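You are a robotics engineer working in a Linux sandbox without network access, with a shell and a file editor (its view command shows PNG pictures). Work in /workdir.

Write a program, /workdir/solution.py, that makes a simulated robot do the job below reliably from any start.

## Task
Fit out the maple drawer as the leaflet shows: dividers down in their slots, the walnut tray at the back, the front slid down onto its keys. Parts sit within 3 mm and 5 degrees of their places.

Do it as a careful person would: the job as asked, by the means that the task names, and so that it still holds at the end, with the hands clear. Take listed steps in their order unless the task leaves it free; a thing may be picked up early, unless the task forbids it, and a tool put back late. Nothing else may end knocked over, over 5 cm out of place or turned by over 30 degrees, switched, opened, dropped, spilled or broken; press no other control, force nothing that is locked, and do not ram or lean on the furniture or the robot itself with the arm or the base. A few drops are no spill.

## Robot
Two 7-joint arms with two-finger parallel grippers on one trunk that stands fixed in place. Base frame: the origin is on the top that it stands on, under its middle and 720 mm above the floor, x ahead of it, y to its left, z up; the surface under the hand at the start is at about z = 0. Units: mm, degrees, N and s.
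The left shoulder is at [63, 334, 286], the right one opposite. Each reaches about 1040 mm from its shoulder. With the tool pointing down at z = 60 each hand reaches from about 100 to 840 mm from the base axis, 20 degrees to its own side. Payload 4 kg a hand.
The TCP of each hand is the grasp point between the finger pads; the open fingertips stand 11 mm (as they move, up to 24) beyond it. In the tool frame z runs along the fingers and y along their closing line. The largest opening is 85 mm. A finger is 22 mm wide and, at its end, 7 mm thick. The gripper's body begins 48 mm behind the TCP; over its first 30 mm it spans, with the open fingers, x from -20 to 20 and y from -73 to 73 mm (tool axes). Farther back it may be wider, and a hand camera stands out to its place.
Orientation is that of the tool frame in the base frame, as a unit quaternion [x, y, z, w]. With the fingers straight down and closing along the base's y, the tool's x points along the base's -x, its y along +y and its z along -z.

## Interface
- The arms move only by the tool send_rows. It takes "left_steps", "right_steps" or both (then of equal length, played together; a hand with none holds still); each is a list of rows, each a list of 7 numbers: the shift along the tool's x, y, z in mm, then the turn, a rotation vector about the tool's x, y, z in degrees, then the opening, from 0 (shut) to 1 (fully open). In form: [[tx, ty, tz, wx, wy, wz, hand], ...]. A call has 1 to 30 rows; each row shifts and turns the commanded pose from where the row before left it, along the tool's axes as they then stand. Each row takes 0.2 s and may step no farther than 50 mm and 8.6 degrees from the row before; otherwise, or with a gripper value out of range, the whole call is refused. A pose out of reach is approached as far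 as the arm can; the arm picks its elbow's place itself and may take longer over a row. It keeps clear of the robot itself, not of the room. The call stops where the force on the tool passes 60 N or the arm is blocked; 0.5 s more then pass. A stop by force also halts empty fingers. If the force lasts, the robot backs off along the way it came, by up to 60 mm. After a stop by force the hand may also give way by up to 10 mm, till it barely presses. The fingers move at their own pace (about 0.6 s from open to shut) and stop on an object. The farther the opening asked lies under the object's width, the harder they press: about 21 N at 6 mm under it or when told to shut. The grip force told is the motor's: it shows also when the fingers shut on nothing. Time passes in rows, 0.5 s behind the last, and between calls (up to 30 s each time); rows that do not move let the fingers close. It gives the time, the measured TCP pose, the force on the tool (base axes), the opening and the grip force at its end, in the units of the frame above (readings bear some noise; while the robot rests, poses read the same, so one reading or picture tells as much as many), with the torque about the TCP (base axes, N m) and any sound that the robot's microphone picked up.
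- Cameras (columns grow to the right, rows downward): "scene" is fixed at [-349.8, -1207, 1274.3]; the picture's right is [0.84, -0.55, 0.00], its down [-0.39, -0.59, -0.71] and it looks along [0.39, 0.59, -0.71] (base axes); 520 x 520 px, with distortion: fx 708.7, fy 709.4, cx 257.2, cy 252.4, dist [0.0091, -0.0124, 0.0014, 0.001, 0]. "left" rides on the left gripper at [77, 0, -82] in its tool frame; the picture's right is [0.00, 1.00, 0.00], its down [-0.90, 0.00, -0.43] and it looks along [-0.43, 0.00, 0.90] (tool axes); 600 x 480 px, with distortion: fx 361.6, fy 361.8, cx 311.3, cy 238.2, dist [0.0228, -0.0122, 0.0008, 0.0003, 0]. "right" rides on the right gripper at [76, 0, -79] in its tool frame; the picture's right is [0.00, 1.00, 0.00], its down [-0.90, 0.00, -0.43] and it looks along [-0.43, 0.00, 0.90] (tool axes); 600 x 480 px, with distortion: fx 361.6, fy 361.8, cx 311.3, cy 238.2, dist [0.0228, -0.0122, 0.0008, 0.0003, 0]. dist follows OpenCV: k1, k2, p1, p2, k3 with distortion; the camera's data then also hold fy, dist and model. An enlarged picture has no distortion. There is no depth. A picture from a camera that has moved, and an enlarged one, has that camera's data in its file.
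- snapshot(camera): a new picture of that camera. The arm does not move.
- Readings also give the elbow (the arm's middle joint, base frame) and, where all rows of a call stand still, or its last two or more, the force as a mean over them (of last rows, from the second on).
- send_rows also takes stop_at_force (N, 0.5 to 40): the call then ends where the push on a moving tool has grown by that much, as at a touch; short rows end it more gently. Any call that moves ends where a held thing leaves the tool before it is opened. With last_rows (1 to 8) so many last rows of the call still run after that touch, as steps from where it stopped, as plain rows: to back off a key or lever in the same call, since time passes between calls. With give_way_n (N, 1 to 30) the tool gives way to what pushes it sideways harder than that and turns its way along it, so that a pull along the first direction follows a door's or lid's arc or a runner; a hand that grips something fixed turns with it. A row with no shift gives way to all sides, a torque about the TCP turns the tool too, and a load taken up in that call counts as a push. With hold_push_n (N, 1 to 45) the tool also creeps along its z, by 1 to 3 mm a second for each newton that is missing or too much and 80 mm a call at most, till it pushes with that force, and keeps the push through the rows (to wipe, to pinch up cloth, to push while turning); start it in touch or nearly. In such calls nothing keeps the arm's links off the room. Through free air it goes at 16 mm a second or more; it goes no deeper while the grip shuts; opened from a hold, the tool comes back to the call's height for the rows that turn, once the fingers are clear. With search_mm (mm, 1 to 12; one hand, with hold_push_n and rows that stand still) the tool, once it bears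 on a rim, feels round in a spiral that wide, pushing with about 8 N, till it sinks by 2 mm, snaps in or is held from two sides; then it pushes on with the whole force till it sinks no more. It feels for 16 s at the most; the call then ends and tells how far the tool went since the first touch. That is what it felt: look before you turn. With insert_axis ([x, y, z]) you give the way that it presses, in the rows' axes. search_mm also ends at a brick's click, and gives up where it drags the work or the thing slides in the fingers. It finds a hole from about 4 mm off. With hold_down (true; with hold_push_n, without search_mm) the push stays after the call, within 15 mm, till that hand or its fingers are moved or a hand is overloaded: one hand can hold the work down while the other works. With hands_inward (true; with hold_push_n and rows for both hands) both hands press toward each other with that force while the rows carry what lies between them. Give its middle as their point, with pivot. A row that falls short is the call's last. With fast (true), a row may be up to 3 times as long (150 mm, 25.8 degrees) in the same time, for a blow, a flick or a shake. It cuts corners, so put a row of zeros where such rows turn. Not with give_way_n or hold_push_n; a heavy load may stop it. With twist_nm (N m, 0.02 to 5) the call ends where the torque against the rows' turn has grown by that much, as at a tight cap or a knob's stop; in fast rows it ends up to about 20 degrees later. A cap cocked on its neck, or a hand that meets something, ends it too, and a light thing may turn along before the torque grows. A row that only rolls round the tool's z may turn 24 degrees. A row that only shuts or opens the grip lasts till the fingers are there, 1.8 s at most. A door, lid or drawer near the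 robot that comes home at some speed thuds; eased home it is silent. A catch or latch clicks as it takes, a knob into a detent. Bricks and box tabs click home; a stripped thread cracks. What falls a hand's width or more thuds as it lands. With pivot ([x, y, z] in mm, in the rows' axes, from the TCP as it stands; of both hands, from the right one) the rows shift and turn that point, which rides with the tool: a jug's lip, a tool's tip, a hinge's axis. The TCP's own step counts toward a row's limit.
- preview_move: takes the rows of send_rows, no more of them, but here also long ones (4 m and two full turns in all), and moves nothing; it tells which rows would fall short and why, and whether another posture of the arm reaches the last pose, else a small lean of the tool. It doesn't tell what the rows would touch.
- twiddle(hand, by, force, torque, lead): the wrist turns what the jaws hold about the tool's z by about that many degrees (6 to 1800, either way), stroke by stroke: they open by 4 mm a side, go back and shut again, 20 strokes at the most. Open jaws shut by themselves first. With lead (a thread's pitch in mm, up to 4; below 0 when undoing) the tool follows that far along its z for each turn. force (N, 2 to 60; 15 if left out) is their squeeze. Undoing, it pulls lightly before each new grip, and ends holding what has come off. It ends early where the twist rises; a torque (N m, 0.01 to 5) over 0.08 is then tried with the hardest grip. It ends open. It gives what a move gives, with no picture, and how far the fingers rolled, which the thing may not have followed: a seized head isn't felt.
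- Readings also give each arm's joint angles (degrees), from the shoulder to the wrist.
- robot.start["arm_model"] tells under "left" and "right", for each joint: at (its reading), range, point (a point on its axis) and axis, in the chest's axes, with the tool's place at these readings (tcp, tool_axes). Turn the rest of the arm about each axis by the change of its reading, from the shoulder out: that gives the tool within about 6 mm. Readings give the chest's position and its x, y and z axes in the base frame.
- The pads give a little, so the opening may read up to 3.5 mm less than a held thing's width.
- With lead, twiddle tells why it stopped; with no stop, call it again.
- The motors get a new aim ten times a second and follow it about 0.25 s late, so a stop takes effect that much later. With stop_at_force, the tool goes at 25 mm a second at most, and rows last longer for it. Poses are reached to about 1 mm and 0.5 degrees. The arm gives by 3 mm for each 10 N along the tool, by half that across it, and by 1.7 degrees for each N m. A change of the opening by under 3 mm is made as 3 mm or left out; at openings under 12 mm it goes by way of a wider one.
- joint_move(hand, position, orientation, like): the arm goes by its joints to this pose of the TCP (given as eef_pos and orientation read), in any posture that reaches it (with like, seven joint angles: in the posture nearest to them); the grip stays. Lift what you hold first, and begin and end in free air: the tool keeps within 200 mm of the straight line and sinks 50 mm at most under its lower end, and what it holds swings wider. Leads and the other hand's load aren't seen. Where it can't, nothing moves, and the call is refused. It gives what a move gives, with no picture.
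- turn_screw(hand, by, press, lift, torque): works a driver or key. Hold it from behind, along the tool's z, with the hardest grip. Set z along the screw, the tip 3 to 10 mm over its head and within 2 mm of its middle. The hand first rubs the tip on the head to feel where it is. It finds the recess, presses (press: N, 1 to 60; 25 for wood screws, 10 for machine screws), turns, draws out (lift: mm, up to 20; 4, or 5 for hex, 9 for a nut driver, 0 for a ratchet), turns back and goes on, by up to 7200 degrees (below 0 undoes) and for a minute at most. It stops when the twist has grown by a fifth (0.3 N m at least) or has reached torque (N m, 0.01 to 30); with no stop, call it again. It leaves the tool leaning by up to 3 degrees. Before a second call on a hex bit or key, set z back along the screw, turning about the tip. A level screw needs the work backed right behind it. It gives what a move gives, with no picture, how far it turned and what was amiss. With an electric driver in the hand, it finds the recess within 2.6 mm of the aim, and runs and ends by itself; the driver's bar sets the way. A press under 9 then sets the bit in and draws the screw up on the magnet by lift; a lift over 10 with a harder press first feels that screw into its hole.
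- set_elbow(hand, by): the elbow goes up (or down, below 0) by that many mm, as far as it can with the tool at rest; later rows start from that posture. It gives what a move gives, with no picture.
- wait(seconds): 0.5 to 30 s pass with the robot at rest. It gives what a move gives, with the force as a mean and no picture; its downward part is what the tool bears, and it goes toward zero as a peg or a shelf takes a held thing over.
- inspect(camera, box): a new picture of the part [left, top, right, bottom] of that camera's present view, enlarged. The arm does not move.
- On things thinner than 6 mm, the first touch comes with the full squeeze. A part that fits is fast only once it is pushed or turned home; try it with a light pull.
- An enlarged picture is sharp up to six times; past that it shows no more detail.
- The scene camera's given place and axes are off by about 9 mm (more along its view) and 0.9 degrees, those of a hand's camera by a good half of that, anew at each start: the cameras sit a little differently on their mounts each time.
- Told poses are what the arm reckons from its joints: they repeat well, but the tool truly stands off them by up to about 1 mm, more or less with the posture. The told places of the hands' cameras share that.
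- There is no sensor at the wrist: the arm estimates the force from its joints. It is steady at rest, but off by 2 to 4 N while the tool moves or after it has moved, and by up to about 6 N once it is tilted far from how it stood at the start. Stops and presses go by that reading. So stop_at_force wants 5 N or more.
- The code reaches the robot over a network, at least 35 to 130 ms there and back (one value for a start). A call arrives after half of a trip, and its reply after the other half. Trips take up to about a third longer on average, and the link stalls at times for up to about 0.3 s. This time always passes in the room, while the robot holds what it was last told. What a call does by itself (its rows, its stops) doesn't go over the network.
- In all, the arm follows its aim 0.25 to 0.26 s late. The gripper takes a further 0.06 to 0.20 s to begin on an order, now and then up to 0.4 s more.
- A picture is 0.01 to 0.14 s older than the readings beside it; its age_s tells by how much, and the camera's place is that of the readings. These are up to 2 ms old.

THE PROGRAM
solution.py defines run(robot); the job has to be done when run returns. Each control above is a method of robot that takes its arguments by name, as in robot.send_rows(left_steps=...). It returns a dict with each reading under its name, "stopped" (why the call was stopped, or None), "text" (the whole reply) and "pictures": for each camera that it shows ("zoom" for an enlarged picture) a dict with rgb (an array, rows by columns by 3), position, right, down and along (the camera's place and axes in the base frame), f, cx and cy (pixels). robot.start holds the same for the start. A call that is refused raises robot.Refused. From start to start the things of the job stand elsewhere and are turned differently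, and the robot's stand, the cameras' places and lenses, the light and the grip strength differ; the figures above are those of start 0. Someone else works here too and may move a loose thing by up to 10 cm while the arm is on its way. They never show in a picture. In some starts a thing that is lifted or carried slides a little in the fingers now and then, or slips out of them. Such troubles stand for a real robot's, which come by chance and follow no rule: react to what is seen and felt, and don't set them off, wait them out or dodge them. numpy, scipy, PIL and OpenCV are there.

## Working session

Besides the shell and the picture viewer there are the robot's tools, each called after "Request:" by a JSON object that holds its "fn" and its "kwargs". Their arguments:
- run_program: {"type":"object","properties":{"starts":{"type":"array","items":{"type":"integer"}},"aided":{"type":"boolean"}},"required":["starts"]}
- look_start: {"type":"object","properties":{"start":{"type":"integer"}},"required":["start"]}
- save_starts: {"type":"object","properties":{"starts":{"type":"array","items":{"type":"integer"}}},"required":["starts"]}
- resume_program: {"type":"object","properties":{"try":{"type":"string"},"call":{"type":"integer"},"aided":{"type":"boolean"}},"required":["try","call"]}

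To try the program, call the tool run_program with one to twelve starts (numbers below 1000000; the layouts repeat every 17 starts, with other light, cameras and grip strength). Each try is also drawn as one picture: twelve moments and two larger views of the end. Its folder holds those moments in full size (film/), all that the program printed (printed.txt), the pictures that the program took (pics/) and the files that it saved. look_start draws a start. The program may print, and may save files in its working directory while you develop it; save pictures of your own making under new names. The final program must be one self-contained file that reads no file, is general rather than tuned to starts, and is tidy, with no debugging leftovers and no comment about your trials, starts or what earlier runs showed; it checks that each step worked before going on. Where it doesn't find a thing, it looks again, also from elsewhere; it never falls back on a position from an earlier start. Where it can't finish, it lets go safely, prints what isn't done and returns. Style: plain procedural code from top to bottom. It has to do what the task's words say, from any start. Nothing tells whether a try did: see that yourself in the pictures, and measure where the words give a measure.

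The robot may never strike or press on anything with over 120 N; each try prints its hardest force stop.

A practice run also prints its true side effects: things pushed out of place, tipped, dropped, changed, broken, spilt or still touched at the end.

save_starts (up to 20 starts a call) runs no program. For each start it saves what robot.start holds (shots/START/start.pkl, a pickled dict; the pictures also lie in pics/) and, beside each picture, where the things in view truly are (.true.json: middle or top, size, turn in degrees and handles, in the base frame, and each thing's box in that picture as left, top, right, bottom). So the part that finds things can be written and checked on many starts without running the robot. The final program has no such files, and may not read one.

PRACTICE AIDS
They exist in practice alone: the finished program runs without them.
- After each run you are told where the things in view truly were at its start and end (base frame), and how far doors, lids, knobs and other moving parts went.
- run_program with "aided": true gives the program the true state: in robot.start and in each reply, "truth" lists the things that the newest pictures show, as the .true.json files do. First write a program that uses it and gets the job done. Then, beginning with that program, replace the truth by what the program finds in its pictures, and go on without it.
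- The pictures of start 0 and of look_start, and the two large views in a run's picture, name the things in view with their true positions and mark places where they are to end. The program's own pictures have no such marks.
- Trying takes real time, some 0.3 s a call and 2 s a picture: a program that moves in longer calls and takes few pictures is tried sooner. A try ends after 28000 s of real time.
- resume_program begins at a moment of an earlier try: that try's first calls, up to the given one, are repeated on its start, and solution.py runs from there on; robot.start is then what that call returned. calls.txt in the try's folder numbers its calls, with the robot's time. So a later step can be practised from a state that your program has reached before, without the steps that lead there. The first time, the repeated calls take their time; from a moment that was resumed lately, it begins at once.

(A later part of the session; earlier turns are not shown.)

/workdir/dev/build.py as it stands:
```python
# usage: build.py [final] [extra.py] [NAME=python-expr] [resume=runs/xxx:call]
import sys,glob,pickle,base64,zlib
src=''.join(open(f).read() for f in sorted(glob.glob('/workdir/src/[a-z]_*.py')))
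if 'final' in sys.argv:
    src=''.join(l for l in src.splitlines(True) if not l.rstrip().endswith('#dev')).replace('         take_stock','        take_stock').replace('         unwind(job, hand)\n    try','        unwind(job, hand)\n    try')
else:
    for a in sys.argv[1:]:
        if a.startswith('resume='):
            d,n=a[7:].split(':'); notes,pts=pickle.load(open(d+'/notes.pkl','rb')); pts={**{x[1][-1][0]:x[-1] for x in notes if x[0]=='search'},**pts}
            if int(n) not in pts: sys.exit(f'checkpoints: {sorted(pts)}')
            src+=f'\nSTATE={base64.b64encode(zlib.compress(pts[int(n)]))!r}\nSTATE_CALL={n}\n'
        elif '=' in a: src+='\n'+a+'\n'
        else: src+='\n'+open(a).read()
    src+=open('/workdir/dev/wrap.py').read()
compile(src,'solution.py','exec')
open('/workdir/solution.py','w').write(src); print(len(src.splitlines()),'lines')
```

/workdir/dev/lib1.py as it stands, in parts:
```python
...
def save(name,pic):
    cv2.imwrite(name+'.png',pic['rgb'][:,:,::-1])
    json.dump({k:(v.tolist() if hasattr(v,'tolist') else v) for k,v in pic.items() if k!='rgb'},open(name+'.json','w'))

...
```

```bash
cd /workdir; sed -n '/\[71\] =====/,/\[187\]/p' runs/034_start1/log.txt | grep -v -e travel -e 'refit box' -e 'refit front' | cut -c1-200 | head -70; ls runs/034_start1/*.jpg | head -40
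```

```text
[71] ===== middle
[79] refit tray 0.6 [ 0.16  0.33 -0.54 -0.02  0.06  0.03]
[79] SEARCH middle 0.64 [ 248.5  -429.32   21.17   22.87 -119.26  121.17]
[79] LIES [247.0, -409.0, 22.0] -175.0 tilt 89 found [ 247. -409.   21.] tilt 90 OK
[79] grip middle right UNFIT 46/46 w 40.0 [-32.   2.  20. -90.   8.  -8.] room 3.7 turn 12
[79] hold: nudge [67.61 18.12  0.  ] -23 -0.97
[82] STOP stopped in row 7 (right hand): the force on the tool changed by as much as  []
[84] nudged [88.85 23.79 -1.59] [0.4, -0.4, -0.5]
[93] refit tray 0.57 [-0.15 -0.14  0.41 -0.04  0.02 -0.02]
[93] SEARCH middle 0.64 [ 248.88 -429.2    21.74   22.82 -119.29  120.99]
[93] LIES [247.0, -410.0, 22.0] -175.0 tilt 90 found [ 247. -409.   22.] tilt 90 OK
[93] grip middle right UNFIT 46/46 w 40.0 [-32.   2.  20. -90.   8.  -8.] room 3.2 turn 10
[93] hold: nudge [111.08  29.76   0.  ] -22 -0.97
[96] STOP stopped in row 7 (right hand): the force on the tool changed by as much as  []
[98] nudged [144.4   39.52  -2.14] [-0.6, 0.1, -0.8]
[107] refit tray 0.6 [ 0.04 -0.11 -0.14  0.04 -0.08 -0.  ]
[107] SEARCH middle 0.66 [ 248.84 -429.04   21.51   23.15 -119.47  120.43]
[107] LIES [247.0, -410.0, 22.0] -175.0 tilt 90 found [ 247. -409.   22.] tilt 90 OK
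[116] refit tray 0.6 [-0.05  0.27  0.    0.02  0.02  0.01]
[116] SEARCH middle 0.57 [ 248.79 -429.39   21.53   22.81 -119.5   121.09]
[116] LIES [247.0, -410.0, 22.0] -175.0 tilt 90 found [ 247. -409.   22.] tilt 90 OK
[116] grip middle right UNFIT 46/74 w 40.0 [-32.   2.  20. -90.   8.  -8.] room 2.9 turn 10
[116] hold: nudge [17.5  30.31  0.  ] -23 -0.97
[119] STOP stopped in row 7 (right hand): the force on the tool changed by as much as  []
[121] nudged [23.53 38.25 -1.99] [-1.0, -1.0, -0.9]
[130] refit tray 0.6 [ 0.11 -0.02 -0.39  0.   -0.01  0.01]
[130] SEARCH middle 0.64 [ 249.43 -428.87   22.85   23.69 -113.89  126.95]
[130] LIES [247.0, -409.0, 22.0] -175.0 tilt 84 found [ 247. -409.   21.] tilt 85 OK
[130] grip middle right UNFIT 50/64 w 40.0 [-32.   0.  20. -89.  16. -16.] room 1.3 turn 5
[130] hold: nudge [115.   0.   0.] -22 -0.97
[133] STOP stopped in row 7 (right hand): the force on the tool changed by as much as  []
[135] nudged [150.67  -0.72  -1.33] [-1.1, -0.9, -0.5]
[144] refit tray 0.58 [-0.06 -0.39  0.59 -0.04  0.07  0.  ]
[144] SEARCH middle 0.59 [ 249.89 -428.92   21.56   22.76 -119.69  120.77]
[144] LIES [248.0, -410.0, 22.0] -175.0 tilt 90 found [ 248. -409.   22.] tilt 90 OK
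[153] refit tray 0.6 [ 0.1   0.45 -0.29 -0.11  0.03 -0.01]
[153] SEARCH middle 0.59 [ 249.67 -429.27   21.64   22.3  -119.73  121.93]
[153] LIES [248.0, -410.0, 22.0] -175.0 tilt 90 found [ 248. -409.   22.] tilt 90 OK
[153] grip middle right UNFIT 53/55 w 40.0 [  8.   7.  20. -90.   8.  -8.] room 2.6 turn 10
[153] hold: nudge [30.31 17.5   0.  ] -23 -0.97
[156] STOP stopped in row 7 (right hand): the force on the tool changed by as much as  []
[158] nudged [39.66 22.87 -1.78] [-1.0, 0.2, -0.3]
[167] refit tray 0.61 [-0.08 -0.07 -0.01  0.06 -0.07  0.01]
[167] SEARCH middle 0.66 [ 251.83 -426.68    7.33   -6.22  124.08 -124.54]
[167] LIES [249.0, -407.0, 8.0] -174.0 tilt 90 found [ 250. -407.    7.] tilt 90 OK
[167] grip middle right UNFIT 50/51 w 40.0 [ 24.   0.  20. -90.  -4.   4.] room 2.8 turn 12
[167] hold: nudge [67.61 18.12  0.  ] -23 -0.97
[170] STOP stopped in row 7 (right hand): the force on the tool changed by as much as  []
[172] nudged [88.49 22.58 -1.82] [-3.5, -1.1, 5.8]
[181] refit tray 0.63 [-0.19 -0.01  0.39  0.01  0.   -0.01]
[181] SEARCH middle 0.73 [ 323.67 -405.18    7.65   -6.36  124.63 -123.71]
[181] LIES [321.0, -385.0, 8.0] -174.0 tilt 90 found [ 322. -385.    8.] tilt 90 OK
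[181] grip middle right UNFIT 46/47 w 40.0 [-32.   0.  20. -90.  -4.   4.] room 3.5 turn 12
[183] refit middle 0.8 [ 0.6   0.44 -0.03  0.02 -0.01  0.01]
[186] closed 40.0 40.8 [-0.19  0.43  1.35  0.09 -0.17  0.11] [0.3, 0.6, 4.9]
[187] hold out -12.74 [366.06  12.36 235.22 -40.02  -6.7   15.65] [ 8.    0.   -6.65  0.   -0.    0.  ]
runs/034_start1/fit029tray.jpg
runs/034_start1/fit057front.jpg
runs/034_start1/fit062middle.jpg
runs/034_start1/fit075search.jpg
runs/034_start1/fit079box.jpg
runs/034_start1/fit079tray.jpg
runs/034_start1/fit089search.jpg
runs/034_start1/fit093box.jpg
runs/034_start1/fit093tray.jpg
runs/034_start1/fit103search.jpg
runs/034_start1/fit107box.jpg
runs/034_start1/fit107tray.jpg
runs/034_start1/fit112search.jpg
runs/034_start1/fit116box.jpg
runs/034_start1/fit116tray.jpg
runs/034_start1/fit126search.jpg
runs/034_start1/fit130box.jpg
runs/034_start1/fit130tray.jpg
runs/034_start1/fit140search.jpg
runs/034_start1/fit144box.jpg
runs/034_start1/fit144tray.jpg
runs/034_start1/fit149search.jpg
runs/034_start1/fit153box.jpg
runs/034_start1/fit153tray.jpg
runs/034_start1/fit163search.jpg
runs/034_start1/fit167box.jpg
runs/034_start1/fit167tray.jpg
runs/034_start1/fit177search.jpg
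runs/034_start1/fit181box.jpg
runs/034_start1/fit181tray.jpg
runs/034_start1/fit183middle.jpg
runs/034_start1/fit192middle.jpg
runs/034_start1/fit194middle.jpg
runs/034_start1/fit210search.jpg
runs/034_start1/fit214box.jpg
runs/034_start1/fit214tray.jpg
runs/034_start1/fit224search.jpg
runs/034_start1/fit228box.jpg
runs/034_start1/fit228tray.jpg
runs/034_start1/fit230middle.jpg
```

View /workdir/runs/034_start1/fit075search.jpg

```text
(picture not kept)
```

View /workdir/runs/034_start1/fit163search.jpg

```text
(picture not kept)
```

View /workdir/runs/032_start318/film.png

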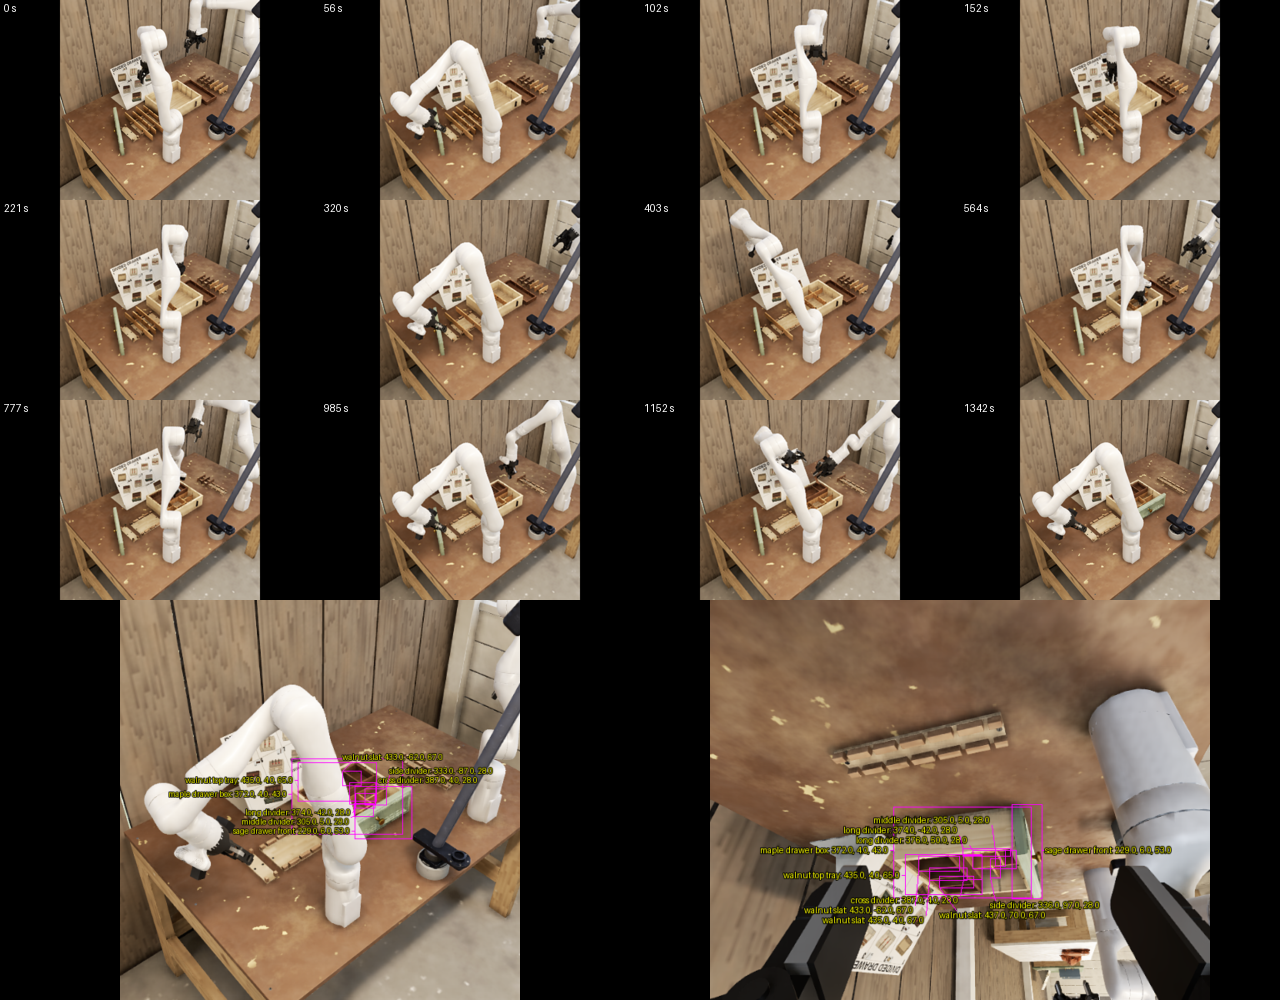

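View /workdir/runs/032_start319/film.png

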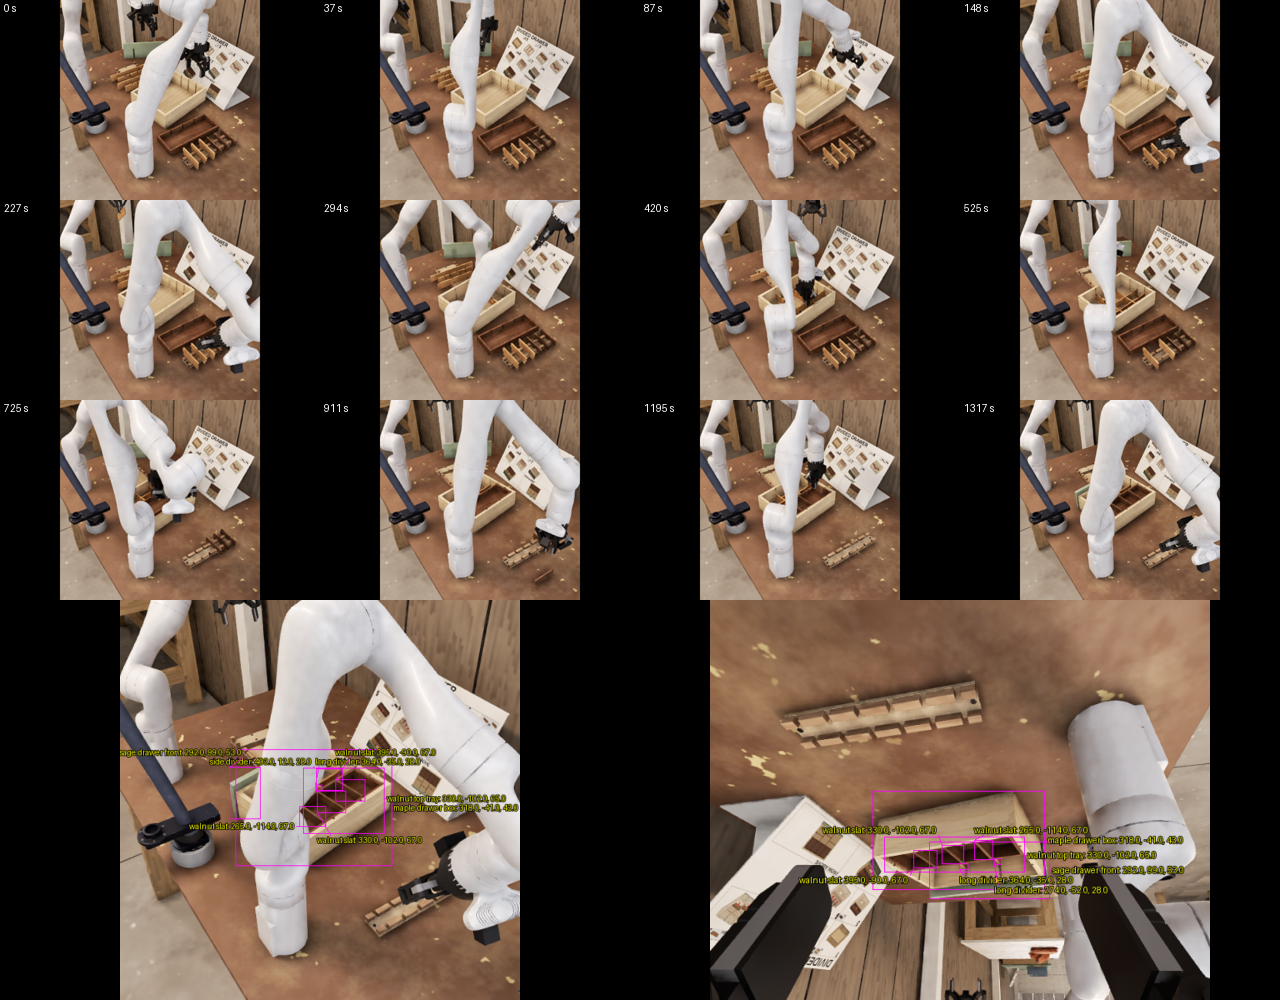

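```bash
cd /workdir; cat dev/mont.py; for d in runs/032_*; do echo $d $(wc -l < $d/calls.txt) $(tail -1 $d/calls.txt); done
```

```text
import sys
from PIL import Image
def mont(files,out,cols=3,rot=0,scale=1.0):
    ims=[Image.open(f).convert('RGB').rotate(rot,expand=True) for f in files]
    ims=[i.resize((int(i.width*scale),int(i.height*scale)),Image.LANCZOS) for i in ims]
    w=max(i.width for i in ims);h=max(i.height for i in ims)
    W=Image.new('RGB',(w*cols,h*((len(ims)+cols-1)//cols)))
    for k,i in enumerate(ims): W.paste(i,((k%cols)*w,(k//cols)*h))
    W.save(out)
if __name__=='__main__':
    mont(sys.argv[5:],sys.argv[1],int(sys.argv[2]),int(sys.argv[3]),float(sys.argv[4]))
runs/032_start306 413 413 1009.6 s send_rows
runs/032_start307 427 427 1041.5 s send_rows
runs/032_start308 386 386 879.3 s send_rows
runs/032_start309 419 419 977.2 s send_rows
runs/032_start310 576 576 1905.2 s send_rows
runs/032_start311 408 408 933.4 s send_rows
runs/032_start312 424 424 1004.0 s send_rows
runs/032_start318 539 539 1341.6 s send_rows
runs/032_start319 545 545 1316.9 s send_rows
runs/032_start320 379 379 853.6 s send_rows
runs/032_start321 421 421 975.3 s send_rows
runs/032_start322 409 409 967.2 s send_rows
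```

```bash
cd /workdir; python3 dev/build.py final; cp solution.py dev/final_v8.py; rm -rf /tmp/src_v8; cp -r src /tmp/src_v8; diff dev/final_v7.py solution.py; md5sum solution.py
```

```text
1609 lines
507,509c507,511
< def at_rest(shape, pose):
<     """A board that shows nearly flat on the table lies quite flat on it."""
<     if carry(pose, shape.points)[:, 2].max() > 11:
---
> def at_rest(shape, pose, others):
>     """A board that shows nearly flat on the table, or on the floor of another thing, lies quite flat on it."""
>     x, y, _ = carry(pose, [0, 0, -shape.size[2] / 2])
>     floor = next((z for z in range(10) if clearance([(x, y, z + 0.5)], others) > 0), 0)
>     if carry(pose, shape.points)[:, 2].max() > floor + 11:
511,513c513,514
<     middle = carry(pose, [0, 0, -shape.size[2] / 2])
<     flat = shift(*middle[:2], 3, rz=np.degrees(np.arctan2(pose[1, 0], pose[0, 0]))) @ shift(rx=90 * np.sign(pose[2, 1]))
<     return flat @ shift(z=shape.size[2] / 2)
---
>     turn = np.degrees(np.arctan2(pose[1, 0], pose[0, 0]))
>     return shift(x, y, floor + 3, rz=turn) @ shift(rx=90 * np.sign(pose[2, 1])) @ shift(z=shape.size[2] / 2)
976c977
<             thing.pose, thing.lost, thing.plain = at_rest(shape, righted), False, plain
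---
>             thing.pose, thing.lost, thing.plain = at_rest(shape, righted, others), False, plain
1387,1388c1388,1390
<     gap = clearance(points, [(tray.shape.blocks, place_of(tray))])
<     if tray.seated or tray is thing or gap > 20 or points[:, 2].min() > 3:
---
>     gap, foot = clearance(points, [(tray.shape.blocks, place_of(tray))]), points[points[:, 2].argmin()]
>     inside = (np.abs(carry(inv(place_of(tray)), foot)) < tray.shape.size / 2)[:2].all()
>     if tray.seated or tray is thing or gap > 20 or foot[2] > 3 or inside:
18769a4d12fe51169b97457eaade6ec2  solution.py
```

Request:
{"fn": "run_program", "kwargs": {"starts": [310,408,409,410,411,412,413,414,415,416,417,418]}}

```text
start 310: the program ran to its end; ended at 1161 s after 475 calls; force stops 0; side effects: none; picture: runs/035_start310/film.png
truly, at the start (base frame, mm): maple drawer box middle [384.0, -44.0, 43.0], turned 2.0 degrees; long divider middle [355.0, 150.0, 26.0], turned 0.0 degrees; long divider middle [355.0, 240.0, 26.0], turned 0.0 degrees; cross divider middle [355.0, 195.0, 26.0], turned 0.0 degrees; cross divider middle [355.0, 285.0, 26.0], turned 0.0 degrees; side divider middle [240.0, -415.0, 26.0], turned -90.0 degrees; side divider middle [326.0, -415.0, 26.0], turned -90.0 degrees; middle divider middle [283.0, -415.0, 26.0], turned -90.0 degrees; walnut top tray middle [329.0, -248.0, 17.0], turned 0.0 degrees; walnut slat middle [369.0, -415.0, 20.0], turned -90.0 degrees; walnut slat middle [412.0, -415.0, 20.0], turned -90.0 degrees; walnut slat middle [455.0, -415.0, 20.0], turned -90.0 degrees; sage drawer front middle [362.0, 460.0, 53.0], turned 11.0 degrees; drawer leaflet middle [665.0, -7.0, 133.0], turned -88.0 degrees
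truly, at the end (base frame, mm): maple drawer box middle [383.0, -43.0, 43.0], turned 2.0 degrees; long divider middle [337.0, -43.0, 28.0], turned 92.0 degrees; long divider middle [429.0, -39.0, 28.0], turned 92.0 degrees; cross divider middle [383.0, -29.0, 28.0], turned -178.0 degrees; side divider middle [478.0, -76.0, 28.0], turned 2.0 degrees; side divider middle [292.0, -84.0, 28.0], turned -178.0 degrees; middle divider middle [386.0, -110.0, 28.0], turned 3.0 degrees; walnut top tray middle [382.0, 18.0, 65.0], turned 2.0 degrees; walnut slat middle [316.0, 17.0, 67.0], turned -88.0 degrees; walnut slat middle [381.0, 19.0, 67.0], turned -88.0 degrees; walnut slat middle [448.0, 21.0, 67.0], turned -88.0 degrees; sage drawer front middle [389.0, -186.0, 53.0], turned 2.0 degrees

start 408: the program ran to its end; ended at 1042 s after 421 calls; force stops 0; side effects: none; picture: runs/035_start408/film.png
truly, at the start (base frame, mm): maple drawer box middle [384.0, -163.0, 43.0], turned 172.0 degrees; long divider middle [355.0, 50.0, 26.0], turned 0.0 degrees; long divider middle [355.0, 140.0, 26.0], turned 0.0 degrees; cross divider middle [355.0, 95.0, 26.0], turned 0.0 degrees; cross divider middle [355.0, 185.0, 26.0], turned 0.0 degrees; side divider middle [240.0, -515.0, 26.0], turned -90.0 degrees; side divider middle [326.0, -515.0, 26.0], turned -90.0 degrees; middle divider middle [283.0, -515.0, 26.0], turned -90.0 degrees; walnut top tray middle [303.0, -389.0, 17.0], turned 4.0 degrees; walnut slat middle [369.0, -515.0, 20.0], turned -90.0 degrees; walnut slat middle [412.0, -515.0, 20.0], turned -90.0 degrees; walnut slat middle [455.0, -515.0, 20.0], turned -90.0 degrees; sage drawer front middle [355.0, 263.0, 59.0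], turned 180.0 degrees; drawer leaflet middle [674.0, -150.0, 133.0], turned -90.0 degrees
truly, at the end (base frame, mm): maple drawer box middle [384.0, -165.0, 43.0], turned 172.0 degrees; long divider middle [429.0, -174.0, 28.0], turned -98.0 degrees; long divider middle [338.0, -161.0, 28.0], turned -98.0 degrees; cross divider middle [382.0, -180.0, 28.0], turned 172.0 degrees; side divider middle [481.0, -142.0, 28.0], turned -8.0 degrees; side divider middle [298.0, -115.0, 28.0], turned 172.0 degrees; middle divider middle [394.0, -98.0, 28.0], turned 172.0 degrees; walnut top tray middle [376.0, -227.0, 65.0], turned 172.0 degrees; walnut slat middle [311.0, -217.0, 67.0], turned -98.0 degrees; walnut slat middle [376.0, -227.0, 67.0], turned -98.0 degrees; walnut slat middle [442.0, -236.0, 67.0], turned -98.0 degrees; sage drawer front middle [404.0, -24.0, 53.0], turned 172.0 degrees

start 409: the program ran to its end; ended at 944 s after 393 calls; force stops 0; side effects: none; picture: runs/035_start409/film.png
truly, at the start (base frame, mm): maple drawer box middle [375.0, -153.0, 43.0], turned -87.0 degrees; long divider middle [305.0, 50.0, 26.0], turned 0.0 degrees; long divider middle [305.0, 140.0, 26.0], turned 0.0 degrees; cross divider middle [305.0, 95.0, 26.0], turned 0.0 degrees; cross divider middle [305.0, 185.0, 26.0], turned 0.0 degrees; side divider middle [190.0, -515.0, 26.0], turned -90.0 degrees; side divider middle [276.0, -515.0, 26.0], turned -90.0 degrees; middle divider middle [233.0, -515.0, 26.0], turned -90.0 degrees; walnut top tray middle [328.0, -388.0, 17.0], turned 1.0 degrees; walnut slat middle [319.0, -515.0, 20.0], turned -90.0 degrees; walnut slat middle [362.0, -515.0, 20.0], turned -90.0 degrees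; walnut slat middle [405.0, -515.0, 20.0], turned -90.0 degrees; sage drawer front middle [305.0, 264.0, 59.0], turned -180.0 degrees; drawer leaflet middle [624.0, -150.0, 133.0], turned -90.0 degrees
truly, at the end (base frame, mm): maple drawer box middle [377.0, -153.0, 43.0], turned -87.0 degrees; long divider middle [378.0, -107.0, 28.0], turned 3.0 degrees; long divider middle [382.0, -199.0, 28.0], turned 3.0 degrees; cross divider middle [444.0, -150.0, 28.0], turned 93.0 degrees; cross divider middle [392.0, -152.0, 28.0], turned -87.0 degrees; side divider middle [336.0, -62.0, 28.0], turned 93.0 degrees; side divider middle [344.0, -247.0, 28.0], turned -87.0 degrees; middle divider middle [310.0, -156.0, 28.0], turned -87.0 degrees; walnut top tray middle [441.0, -151.0, 65.0], turned -87.0 degrees; walnut slat middle [444.0, -217.0, 67.0], turned -177.0 degrees; walnut slat middle [441.0, -152.0, 67.0], turned -177.0 degrees; walnut slat middle [438.0, -86.0, 67.0], turned -177.0 degrees; sage drawer front middle [235.0, -159.0, 53.0], turned -87.0 degrees

start 410: the program ran to its end; ended at 1079 s after 429 calls; force stops 0; side effects: none; picture: runs/035_start410/film.png
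truly, at the start (base frame, mm): maple drawer box middle [348.0, -35.0, 43.0], turned -95.0 degrees; long divider middle [355.0, 150.0, 26.0], turned 0.0 degrees; long divider middle [355.0, 240.0, 26.0], turned 0.0 degrees; cross divider middle [355.0, 195.0, 26.0], turned 0.0 degrees; cross divider middle [355.0, 285.0, 26.0], turned 0.0 degrees; side divider middle [240.0, -415.0, 26.0], turned -90.0 degrees; side divider middle [326.0, -415.0, 26.0], turned -90.0 degrees; middle divider middle [283.0, -415.0, 26.0], turned -90.0 degrees; walnut top tray middle [320.0, -279.0, 17.0], turned 0.0 degrees; walnut slat middle [369.0, -415.0, 20.0], turned -90.0 degrees; walnut slat middle [412.0, -415.0, 20.0], turned -90.0 degrees; walnut slat middle [455.0, -415.0, 20.0], turned -90.0 degrees; sage drawer front middle [421.0, 451.0, 53.0], turned 1.0 degrees; drawer leaflet middle [641.0, -26.0, 133.0], turned -99.0 degrees
truly, at the end (base frame, mm): maple drawer box middle [344.0, -48.0, 43.0], turned -95.0 degrees; long divider middle [351.0, -2.0, 28.0], turned -5.0 degrees; long divider middle [343.0, -94.0, 28.0], turned -5.0 degrees; cross divider middle [359.0, -49.0, 28.0], turned -95.0 degrees; side divider middle [316.0, 47.0, 28.0], turned 85.0 degrees; side divider middle [300.0, -137.0, 28.0], turned -95.0 degrees; middle divider middle [277.0, -42.0, 28.0], turned 85.0 degrees; walnut top tray middle [407.0, -54.0, 65.0], turned -95.0 degrees; walnut slat middle [402.0, -119.0, 67.0], turned 175.0 degrees; walnut slat middle [408.0, -53.0, 67.0], turned 175.0 degrees; walnut slat middle [413.0, 12.0, 67.0], turned 175.0 degrees; sage drawer front middle [202.0, -36.0, 53.0], turned -95.0 degrees

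start 411: the program ran to its end; ended at 960 s after 403 calls; force stops 0; side effects: none; picture: runs/035_start411/film.png
truly, at the start (base frame, mm): maple drawer box middle [396.0, -42.0, 43.0], turned -94.0 degrees; long divider middle [355.0, 150.0, 26.0], turned 0.0 degrees; long divider middle [355.0, 240.0, 26.0], turned 0.0 degrees; cross divider middle [355.0, 195.0, 26.0], turned 0.0 degrees; cross divider middle [355.0, 285.0, 26.0], turned 0.0 degrees; side divider middle [240.0, -415.0, 26.0], turned -90.0 degrees; side divider middle [326.0, -415.0, 26.0], turned -90.0 degrees; middle divider middle [283.0, -415.0, 26.0], turned -90.0 degrees; walnut top tray middle [374.0, -291.0, 17.0], turned -2.0 degrees; walnut slat middle [369.0, -415.0, 20.0], turned -90.0 degrees; walnut slat middle [412.0, -415.0, 20.0], turned -90.0 degrees; walnut slat middle [455.0, -415.0, 20.0], turned -90.0 degrees; sage drawer front middle [389.0, 447.0, 53.0], turned -165.0 degrees; drawer leaflet middle [661.0, -96.0, 133.0], turned -87.0 degrees
truly, at the end (base frame, mm): maple drawer box middle [393.0, -49.0, 43.0], turned -94.0 degrees; long divider middle [400.0, -4.0, 28.0], turned -4.0 degrees; long divider middle [393.0, -95.0, 28.0], turned -4.0 degrees; cross divider middle [408.0, -51.0, 28.0], turned -94.0 degrees; side divider middle [363.0, 46.0, 28.0], turned 86.0 degrees; side divider middle [349.0, -139.0, 28.0], turned -95.0 degrees; middle divider middle [326.0, -44.0, 28.0], turned 85.0 degrees; walnut top tray middle [455.0, -55.0, 65.0], turned -95.0 degrees; walnut slat middle [451.0, -120.0, 67.0], turned 175.0 degrees; walnut slat middle [456.0, -55.0, 67.0], turned 175.0 degrees; walnut slat middle [461.0, 11.0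, 67.0], turned 176.0 degrees; sage drawer front middle [250.0, -39.0, 53.0], turned -94.0 degrees

start 412: the program ran to its end; ended at 884 s after 387 calls; force stops 0; side effects: none; picture: runs/035_start412/film.png
truly, at the start (base frame, mm): maple drawer box middle [384.0, -44.0, 43.0], turned 2.0 degrees; long divider middle [355.0, 150.0, 26.0], turned 0.0 degrees; long divider middle [355.0, 240.0, 26.0], turned 0.0 degrees; cross divider middle [355.0, 195.0, 26.0], turned 0.0 degrees; cross divider middle [355.0, 285.0, 26.0], turned 0.0 degrees; side divider middle [240.0, -415.0, 26.0], turned -90.0 degrees; side divider middle [326.0, -415.0, 26.0], turned -90.0 degrees; middle divider middle [283.0, -415.0, 26.0], turned -90.0 degrees; walnut top tray middle [329.0, -248.0, 17.0], turned 0.0 degrees; walnut slat middle [369.0, -415.0, 20.0], turned -90.0 degrees; walnut slat middle [412.0, -415.0, 20.0], turned -90.0 degrees; walnut slat middle [455.0, -415.0, 20.0], turned -90.0 degrees; sage drawer front middle [362.0, 460.0, 53.0], turned 11.0 degrees; drawer leaflet middle [665.0, -7.0, 133.0], turned -88.0 degrees
truly, at the end (base frame, mm): maple drawer box middle [383.0, -44.0, 43.0], turned 2.0 degrees; long divider middle [337.0, -44.0, 28.0], turned 92.0 degrees; long divider middle [429.0, -40.0, 28.0], turned 92.0 degrees; cross divider middle [383.0, -29.0, 28.0], turned -178.0 degrees; side divider middle [477.0, -77.0, 28.0], turned 3.0 degrees; side divider middle [292.0, -86.0, 28.0], turned -178.0 degrees; middle divider middle [386.0, -111.0, 28.0], turned 2.0 degrees; walnut top tray middle [382.0, 17.0, 65.0], turned 2.0 degrees; walnut slat middle [315.0, 14.0, 67.0], turned -88.0 degrees; walnut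 slat middle [381.0, 17.0, 67.0], turned -88.0 degrees; walnut slat middle [448.0, 20.0, 67.0], turned -88.0 degrees; sage drawer front middle [390.0, -187.0, 53.0], turned 2.0 degrees

start 413: the program ran to its end; ended at 890 s after 380 calls; force stops 0; side effects: none; picture: runs/035_start413/film.png
truly, at the start (base frame, mm): maple drawer box middle [270.0, -52.0, 43.0], turned 180.0 degrees; long divider middle [355.0, 150.0, 26.0], turned 0.0 degrees; long divider middle [355.0, 240.0, 26.0], turned 0.0 degrees; cross divider middle [355.0, 195.0, 26.0], turned 0.0 degrees; cross divider middle [355.0, 285.0, 26.0], turned 0.0 degrees; side divider middle [240.0, -415.0, 26.0], turned -90.0 degrees; side divider middle [326.0, -415.0, 26.0], turned -90.0 degrees; middle divider middle [283.0, -415.0, 26.0], turned -90.0 degrees; walnut top tray middle [353.0, -285.0, 17.0], turned -2.0 degrees; walnut slat middle [369.0, -415.0, 20.0], turned -90.0 degrees; walnut slat middle [412.0, -415.0, 20.0], turned -90.0 degrees; walnut slat middle [455.0, -415.0, 20.0], turned -90.0 degrees; sage drawer front middle [355.0, 363.0, 59.0], turned 180.0 degrees; drawer leaflet middle [636.0, -103.0, 133.0], turned -94.0 degrees
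truly, at the end (base frame, mm): maple drawer box middle [273.0, -52.0, 43.0], turned 179.0 degrees; long divider middle [319.0, -56.0, 28.0], turned -91.0 degrees; long divider middle [227.0, -55.0, 28.0], turned -91.0 degrees; cross divider middle [273.0, -67.0, 28.0], turned 179.0 degrees; side divider middle [366.0, -16.0, 28.0], turned 0.0 degrees; side divider middle [181.0, -15.0, 28.0], turned 179.0 degrees; middle divider middle [273.0, 15.0, 28.0], turned -1.0 degrees; walnut top tray middle [274.0, -114.0, 65.0], turned 179.0 degrees; walnut slat middle [208.0, -113.0, 67.0], turned -90.0 degrees; walnut slat middle [274.0, -115.0, 67.0], turned -91.0 degrees; walnut slat middle [340.0, -114.0, 67.0], turned -91.0 degrees; sage drawer front middle [274.0, 90.0, 53.0], turned 179.0 degrees

start 414: the program ran to its end; ended at 1011 s after 422 calls; force stops 0; side effects: none; picture: runs/035_start414/film.png
truly, at the start (base frame, mm): maple drawer box middle [376.0, -82.0, 43.0], turned -175.0 degrees; long divider middle [355.0, 100.0, 26.0], turned 0.0 degrees; long divider middle [355.0, 190.0, 26.0], turned 0.0 degrees; cross divider middle [355.0, 145.0, 26.0], turned 0.0 degrees; cross divider middle [355.0, 235.0, 26.0], turned 0.0 degrees; side divider middle [240.0, -465.0, 26.0], turned -90.0 degrees; side divider middle [326.0, -465.0, 26.0], turned -90.0 degrees; middle divider middle [283.0, -465.0, 26.0], turned -90.0 degrees; walnut top tray middle [331.0, -324.0, 17.0], turned 8.0 degrees; walnut slat middle [369.0, -465.0, 20.0], turned -90.0 degrees; walnut slat middle [412.0, -465.0, 20.0], turned -90.0 degrees; walnut slat middle [455.0, -465.0, 20.0], turned -90.0 degrees; sage drawer front middle [349.0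, 376.0, 53.0], turned 6.0 degrees; drawer leaflet middle [663.0, -143.0, 133.0], turned -88.0 degrees
truly, at the end (base frame, mm): maple drawer box middle [376.0, -82.0, 43.0], turned -175.0 degrees; long divider middle [422.0, -81.0, 28.0], turned -85.0 degrees; long divider middle [331.0, -90.0, 28.0], turned -85.0 degrees; cross divider middle [378.0, -97.0, 28.0], turned -174.0 degrees; side divider middle [464.0, -36.0, 28.0], turned 5.0 degrees; side divider middle [281.0, -55.0, 28.0], turned -175.0 degrees; middle divider middle [370.0, -15.0, 28.0], turned -174.0 degrees; walnut top tray middle [382.0, -144.0, 65.0], turned 5.0 degrees; walnut slat middle [316.0, -149.0, 67.0], turned -85.0 degrees; walnut slat middle [381.0, -144.0, 67.0], turned -85.0 degrees; walnut slat middle [447.0, -138.0, 67.0], turned -85.0 degrees; sage drawer front middle [362.0, 60.0, 53.0], turned -175.0 degrees

start 415: the program ran to its end; ended at 1123 s after 462 calls; force stops 0; side effects: none; picture: runs/035_start415/film.png
truly, at the start (base frame, mm): maple drawer box middle [371.0, -31.0, 43.0], turned -165.0 degrees; long divider middle [355.0, 150.0, 26.0], turned 0.0 degrees; long divider middle [355.0, 240.0, 26.0], turned 0.0 degrees; cross divider middle [355.0, 195.0, 26.0], turned 0.0 degrees; cross divider middle [355.0, 285.0, 26.0], turned 0.0 degrees; side divider middle [240.0, -415.0, 26.0], turned -90.0 degrees; side divider middle [326.0, -415.0, 26.0], turned -90.0 degrees; middle divider middle [283.0, -415.0, 26.0], turned -90.0 degrees; walnut top tray middle [276.0, -288.0, 17.0], turned -4.0 degrees; walnut slat middle [369.0, -415.0, 20.0], turned -90.0 degrees; walnut slat middle [412.0, -415.0, 20.0], turned -90.0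 degrees; walnut slat middle [455.0, -415.0, 20.0], turned -90.0 degrees; sage drawer front middle [355.0, 363.0, 59.0], turned 180.0 degrees; drawer leaflet middle [674.0, -50.0, 133.0], turned -90.0 degrees
truly, at the end (base frame, mm): maple drawer box middle [372.0, -39.0, 43.0], turned -165.0 degrees; long divider middle [417.0, -30.0, 28.0], turned -75.0 degrees; long divider middle [328.0, -54.0, 28.0], turned -75.0 degrees; cross divider middle [376.0, -54.0, 28.0], turned -165.0 degrees; side divider middle [451.0, 20.0, 28.0], turned 15.0 degrees; side divider middle [272.0, -28.0, 28.0], turned -165.0 degrees; middle divider middle [354.0, 25.0, 28.0], turned 15.0 degrees; walnut top tray middle [389.0, -99.0, 65.0], turned -165.0 degrees; walnut slat middle [325.0, -116.0, 67.0], turned -75.0 degrees; walnut slat middle [389.0, -99.0, 67.0], turned -75.0 degrees; walnut slat middle [453.0, -82.0, 67.0], turned -75.0 degrees; sage drawer front middle [334.0, 98.0, 53.0], turned -165.0 degrees

start 416: the program ran to its end; ended at 975 s after 421 calls; force stops 0; side effects: none; picture: runs/035_start416/film.png
truly, at the start (base frame, mm): maple drawer box middle [366.0, -30.0, 43.0], turned -86.0 degrees; long divider middle [355.0, 150.0, 26.0], turned 0.0 degrees; long divider middle [355.0, 240.0, 26.0], turned 0.0 degrees; cross divider middle [355.0, 195.0, 26.0], turned 0.0 degrees; cross divider middle [355.0, 285.0, 26.0], turned 0.0 degrees; side divider middle [240.0, -415.0, 26.0], turned -90.0 degrees; side divider middle [326.0, -415.0, 26.0], turned -90.0 degrees; middle divider middle [283.0, -415.0, 26.0], turned -90.0 degrees; walnut top tray middle [409.0, -285.0, 17.0], turned -3.0 degrees; walnut slat middle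 [369.0, -415.0, 20.0], turned -90.0 degrees; walnut slat middle [412.0, -415.0, 20.0], turned -90.0 degrees; walnut slat middle [455.0, -415.0, 20.0], turned -90.0 degrees; sage drawer front middle [355.0, 363.0, 59.0], turned 180.0 degrees; drawer leaflet middle [657.0, 41.0, 133.0], turned -84.0 degrees
truly, at the end (base frame, mm): maple drawer box middle [309.0, -43.0, 43.0], turned -86.0 degrees; long divider middle [309.0, 3.0, 28.0], turned 4.0 degrees; long divider middle [316.0, -89.0, 28.0], turned 4.0 degrees; cross divider middle [325.0, -42.0, 28.0], turned -86.0 degrees; side divider middle [266.0, 47.0, 28.0], turned 95.0 degrees; side divider middle [279.0, -138.0, 28.0], turned -86.0 degrees; middle divider middle [243.0, -48.0, 28.0], turned 94.0 degrees; walnut top tray middle [372.0, -40.0, 65.0], turned -86.0 degrees; walnut slat middle [377.0, -106.0, 67.0], turned -176.0 degrees; walnut slat middle [373.0, -39.0, 67.0], turned -176.0 degrees; walnut slat middle [368.0, 26.0, 67.0], turned -176.0 degrees; sage drawer front middle [167.0, -54.0, 53.0], turned -86.0 degrees

start 417: the program ran to its end; ended at 956 s after 416 calls; force stops 0; side effects: none; picture: runs/035_start417/film.png
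truly, at the start (base frame, mm): maple drawer box middle [328.0, 47.0, 43.0], turned 0.0 degrees; long divider middle [355.0, 200.0, 26.0], turned 0.0 degrees; long divider middle [355.0, 290.0, 26.0], turned 0.0 degrees; cross divider middle [355.0, 245.0, 26.0], turned 0.0 degrees; cross divider middle [355.0, 335.0, 26.0], turned 0.0 degrees; side divider middle [240.0, -365.0, 26.0], turned -90.0 degrees; side divider middle [326.0, -365.0, 26.0], turned -90.0 degrees; middle divider middle [283.0, -365.0, 26.0], turned -90.0 degrees; walnut top tray middle [300.0, -193.0, 17.0], turned -7.0 degrees; walnut slat middle [369.0, -365.0, 20.0], turned -90.0 degrees; walnut slat middle [412.0, -365.0, 20.0], turned -90.0 degrees; walnut slat middle [455.0, -365.0, 20.0], turned -90.0 degrees; sage drawer front middle [355.0, 413.0, 59.0], turned 180.0 degrees; drawer leaflet middle [657.0, 121.0, 133.0], turned -89.0 degrees
truly, at the end (base frame, mm): maple drawer box middle [365.0, 1.0, 43.0], turned 1.0 degrees; long divider middle [319.0, 3.0, 28.0], turned 91.0 degrees; long divider middle [411.0, 5.0, 28.0], turned 91.0 degrees; cross divider middle [365.0, 16.0, 28.0], turned 1.0 degrees; side divider middle [458.0, -33.0, 28.0], turned 1.0 degrees; side divider middle [273.0, -39.0, 28.0], turned -179.0 degrees; middle divider middle [367.0, -66.0, 28.0], turned 2.0 degrees; walnut top tray middle [365.0, 63.0, 65.0], turned 1.0 degrees; walnut slat middle [299.0, 62.0, 67.0], turned -88.0 degrees; walnut slat middle [365.0, 64.0, 67.0], turned -88.0 degrees; walnut slat middle [431.0, 65.0, 67.0], turned -89.0 degrees; sage drawer front middle [369.0, -142.0, 53.0], turned 1.0 degrees

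start 418: the program ran to its end; ended at 965 s after 404 calls; force stops 0; side effects: none; picture: runs/035_start418/film.png
truly, at the start (base frame, mm): maple drawer box middle [359.0, -57.0, 43.0], turned -88.0 degrees; long divider middle [355.0, 150.0, 26.0], turned 0.0 degrees; long divider middle [355.0, 240.0, 26.0], turned 0.0 degrees; cross divider middle [355.0, 195.0, 26.0], turned 0.0 degrees; cross divider middle [355.0, 285.0, 26.0], turned 0.0 degrees; side divider middle [240.0, -415.0, 26.0], turned -90.0 degrees; side divider middle [326.0, -415.0, 26.0], turned -90.0 degrees; middle divider middle [283.0, -415.0, 26.0], turned -90.0 degrees; walnut top tray middle [355.0, -291.0, 17.0], turned 2.0 degrees; walnut slat middle [369.0, -415.0, 20.0], turned -90.0 degrees; walnut slat middle [412.0, -415.0, 20.0], turned -90.0 degrees; walnut slat middle [455.0, -415.0, 20.0], turned -90.0 degrees; sage drawer front middle [482.0, 484.0, 53.0], turned 161.0 degrees; drawer leaflet middle [641.0, -68.0, 133.0], turned -82.0 degrees
truly, at the end (base frame, mm): maple drawer box middle [360.0, -57.0, 43.0], turned -88.0 degrees; long divider middle [361.0, -11.0, 28.0], turned 2.0 degrees; long divider middle [365.0, -103.0, 28.0], turned 2.0 degrees; cross divider middle [375.0, -57.0, 28.0], turned -88.0 degrees; side divider middle [319.0, 34.0, 28.0], turned 93.0 degrees; side divider middle [327.0, -151.0, 28.0], turned -87.0 degrees; middle divider middle [293.0, -60.0, 28.0], turned 92.0 degrees; walnut top tray middle [422.0, -56.0, 65.0], turned -88.0 degrees; walnut slat middle [426.0, -121.0, 67.0], turned -178.0 degrees; walnut slat middle [423.0, -55.0, 67.0], turned -178.0 degrees; walnut slat middle [420.0, 11.0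, 67.0], turned -178.0 degrees; sage drawer front middle [217.0, -64.0, 53.0], turned -88.0 degrees
```

```bash
cd /workdir; cat runs/035_*/printed.txt; python3 - <<'E'
import numpy as np
# per start: box, long x2, cross, side x2, middle, tray, slat x3, front  (x, y, z, yaw)
D={
310:"383 -43 43 2;337 -43 28 92;429 -39 28 92;383 -29 28 -178;478 -76 28 2;292 -84 28 -178;386 -110 28 3;382 18 65 2;316 17 67 -88;381 19 67 -88;448 21 67 -88;389 -186 53 2",
408:"384 -165 43 172;429 -174 28 -98;338 -161 28 -98;382 -180 28 172;481 -142 28 -8;298 -115 28 172;394 -98 28 172;376 -227 65 172;311 -217 67 -98;376 -227 67 -98;442 -236 67 -98;404 -24 53 172",
409:"377 -153 43 -87;378 -107 28 3;382 -199 28 3;392 -152 28 -87;336 -62 28 93;344 -247 28 -87;310 -156 28 -87;441 -151 65 -87;444 -217 67 -177;441 -152 67 -177;438 -86 67 -177;235 -159 53 -87",
410:"344 -48 43 -95;351 -2 28 -5;343 -94 28 -5;359 -49 28 -95;316 47 28 85;300 -137 28 -95;277 -42 28 85;407 -54 65 -95;402 -119 67 175;408 -53 67 175;413 12 67 175;202 -36 53 -95",
411:"393 -49 43 -94;400 -4 28 -4;393 -95 28 -4;408 -51 28 -94;363 46 28 86;349 -139 28 -95;326 -44 28 85;455 -55 65 -95;451 -120 67 175;456 -55 67 175;461 11 67 176;250 -39 53 -94",
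412:"383 -44 43 2;337 -44 28 92;429 -40 28 92;383 -29 28 -178;477 -77 28 3;292 -86 28 -178;386 -111 28 2;382 17 65 2;315 14 67 -88;381 17 67 -88;448 20 67 -88;390 -187 53 2",
413:"273 -52 43 179;319 -56 28 -91;227 -55 28 -91;273 -67 28 179;366 -16 28 0;181 -15 28 179;273 15 28 -1;274 -114 65 179;208 -113 67 -90;274 -115 67 -91;340 -114 67 -91;274 90 53 179",
414:"376 -82 43 -175;422 -81 28 -85;331 -90 28 -85;378 -97 28 -174;464 -36 28 5;281 -55 28 -175;370 -15 28 -174;382 -144 65 5;316 -149 67 -85;381 -144 67 -85;447 -138 67 -85;362 60 53 -175",
415:"372 -39 43 -165;417 -30 28 -75;328 -54 28 -75;376 -54 28 -165;451 20 28 15;272 -28 28 -165;354 25 28 15;389 -99 65 -165;325 -116 67 -75;389 -99 67 -75;453 -82 67 -75;334 98 53 -165",
416:"309 -43 43 -86;309 3 28 4;316 -89 28 4;325 -42 28 -86;266 47 28 95;279 -138 28 -86;243 -48 28 94;372 -40 65 -86;377 -106 67 -176;373 -39 67 -176;368 26 67 -176;167 -54 53 -86",
417:"365 1 43 1;319 3 28 91;411 5 28 91;365 16 28 1;458 -33 28 1;273 -39 28 -179;367 -66 28 2;365 63 65 1;299 62 67 -88;365 64 67 -88;431 65 67 -89;369 -142 53 1",
418:"360 -57 43 -88;361 -11 28 2;365 -103 28 2;375 -57 28 -88;319 34 28 93;327 -151 28 -87;293 -60 28 92;422 -56 65 -88;426 -121 67 -178;423 -55 67 -178;420 11 67 -178;217 -64 53 -88"}
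seat=[(46,0,28),(46,0,28),(0,12,28),(92.3,-40,28),(92.3,-40,28),(0,-70,28),(0,59.8,65),None,None,None,(0,-145.6,53)]
for k,s in D.items():
    a=np.array([r.split() for r in s.split(';')],float); t=np.radians(a[0,3]); R=np.array([[np.cos(t),np.sin(t)],[-np.sin(t),np.cos(t)]])
    p=(a[1:,:2]-a[0,:2])@R.T-[0,3]; e=[]
    for q,z,w in zip(p,a[1:,2],seat):
        w=w or (65.8*(abs(q[0])>30),59.8,67); e.append(np.linalg.norm([abs(q[0])-w[0],q[1]-w[1],z-w[2]]))
    print(k,'max off %.1f mm'%max(e),'max turn',np.abs((a[1:,3]-a[0,3]+45)%90-45).max())
E
python3 - <<'E'
import glob,re
for d in sorted(glob.glob('/workdir/runs/035_*')):
    L=[l.split() for l in open(d+'/calls.txt')]; s=''.join({'send_rows':'r','snapshot':'S','inspect':'I','joint_move':'j'}.get(l[-1],'?') for l in L)
    first=s.index('I')
    print(d[-3:],'inspects',s.count('I'),'searches at',[m.start()+first for m in re.finditer(r'S([rj]{1,4}S){3}',s[first:]) if float(L[m.end()+first][1])-float(L[m.end()+first-1][1])>9 ])
E
```

```text
310 max off 2.1 mm max turn 1.0
408 max off 1.6 mm max turn 0.0
409 max off 2.6 mm max turn 0.0
410 max off 1.5 mm max turn 0.0
411 max off 1.7 mm max turn 1.0
412 max off 2.5 mm max turn 1.0
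413 max off 3.0 mm max turn 1.0
414 max off 1.8 mm max turn 1.0
415 max off 1.5 mm max turn 0.0
416 max off 1.9 mm max turn 1.0
417 max off 1.6 mm max turn 1.0
418 max off 2.1 mm max turn 1.0
310 inspects 26 searches at [239, 248, 264]
408 inspects 24 searches at []
409 inspects 24 searches at []
410 inspects 24 searches at [229]
411 inspects 24 searches at []
412 inspects 24 searches at []
413 inspects 24 searches at []
414 inspects 26 searches at []
415 inspects 24 searches at [330, 339, 347]
416 inspects 30 searches at []
417 inspects 24 searches at []
418 inspects 24 searches at []
```

```bash
cd /workdir; python3 - <<'E'
import numpy as np
D={409:"377 -153 43 -87;378 -107 28 3;382 -199 28 3;392 -152 28 -87;336 -62 28 93;344 -247 28 -87;310 -156 28 -87;441 -151 65 -87;444 -217 67 -177;441 -152 67 -177;438 -86 67 -177;235 -159 53 -87",
412:"383 -44 43 2;337 -44 28 92;429 -40 28 92;383 -29 28 -178;477 -77 28 3;292 -86 28 -178;386 -111 28 2;382 17 65 2;315 14 67 -88;381 17 67 -88;448 20 67 -88;390 -187 53 2",
413:"273 -52 43 179;319 -56 28 -91;227 -55 28 -91;273 -67 28 179;366 -16 28 0;181 -15 28 179;273 15 28 -1;274 -114 65 179;208 -113 67 -90;274 -115 67 -91;340 -114 67 -91;274 90 53 179"}
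seat=[(46,0,28),(46,0,28),(0,12,28),(92.3,-40,28),(92.3,-40,28),(0,-70,28),(0,59.8,65),None,None,None,(0,-145.6,53)]
for k,s in D.items():
    a=np.array([r.split() for r in s.split(';')],float); out=[]
    for d in np.linspace(-.5,.5,11):
        t=np.radians(a[0,3]+d); R=np.array([[np.cos(t),np.sin(t)],[-np.sin(t),np.cos(t)]])
        p=(a[1:,:2]-a[0,:2])@R.T-[0,3]; e=[]
        for q,z,w in zip(p,a[1:,2],seat):
            w=w or (65.8*(abs(q[0])>30),59.8,67); e.append(np.linalg.norm([abs(q[0])-w[0],q[1]-w[1],z-w[2]]))
        out.append((np.sum(np.square(e)),round(d,1),np.round(e,1)))
    print(k,min(out,key=lambda o:o[0])[1:])
E
python3 - <<'E'
from PIL import Image, ImageDraw
import glob,os
def pics(s,a,b): return [f for f in sorted(glob.glob(f'/workdir/runs/035_start{s}/pics/*.png')) if a<=int(os.path.basename(f)[:3])<=b and 'zoom' not in f]
rows=[pics(310,236,290)[::3][:6],pics(410,215,255)[:18:2][:6],pics(415,318,372)[::3][:6],pics(416,0,110)[4::6][:6],pics(417,0,110)[4::6][:6]]
W,H=260,208
im=Image.new('RGB',(W*6,H*len(rows)))
for r,sel in enumerate(rows):
    for k,f in enumerate(sel):
        t=Image.open(f).convert('RGB').resize((W,H)); ImageDraw.Draw(t).text((3,3),f.split('/')[3][-3:]+' '+os.path.basename(f),fill=(255,255,0)); im.paste(t,(k*W,r*H))
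im.save('/tmp/m35.png')
E
```

```text
409 (np.float64(-0.5), array([0.1, 0.2, 0.3, 0.4, 0.2, 0.1, 1.5, 1.7, 2.1, 1.9, 0.5]))
412 (np.float64(0.4), array([1.1, 0.9, 0.6, 0.3, 1.2, 0.2, 2.4, 2. , 1.9, 2.4, 1.2]))
413 (np.float64(0.5), array([0.6, 0.4, 0.1, 0.4, 0.8, 0.6, 1.7, 1.8, 1.6, 2.2, 0.6]))
```

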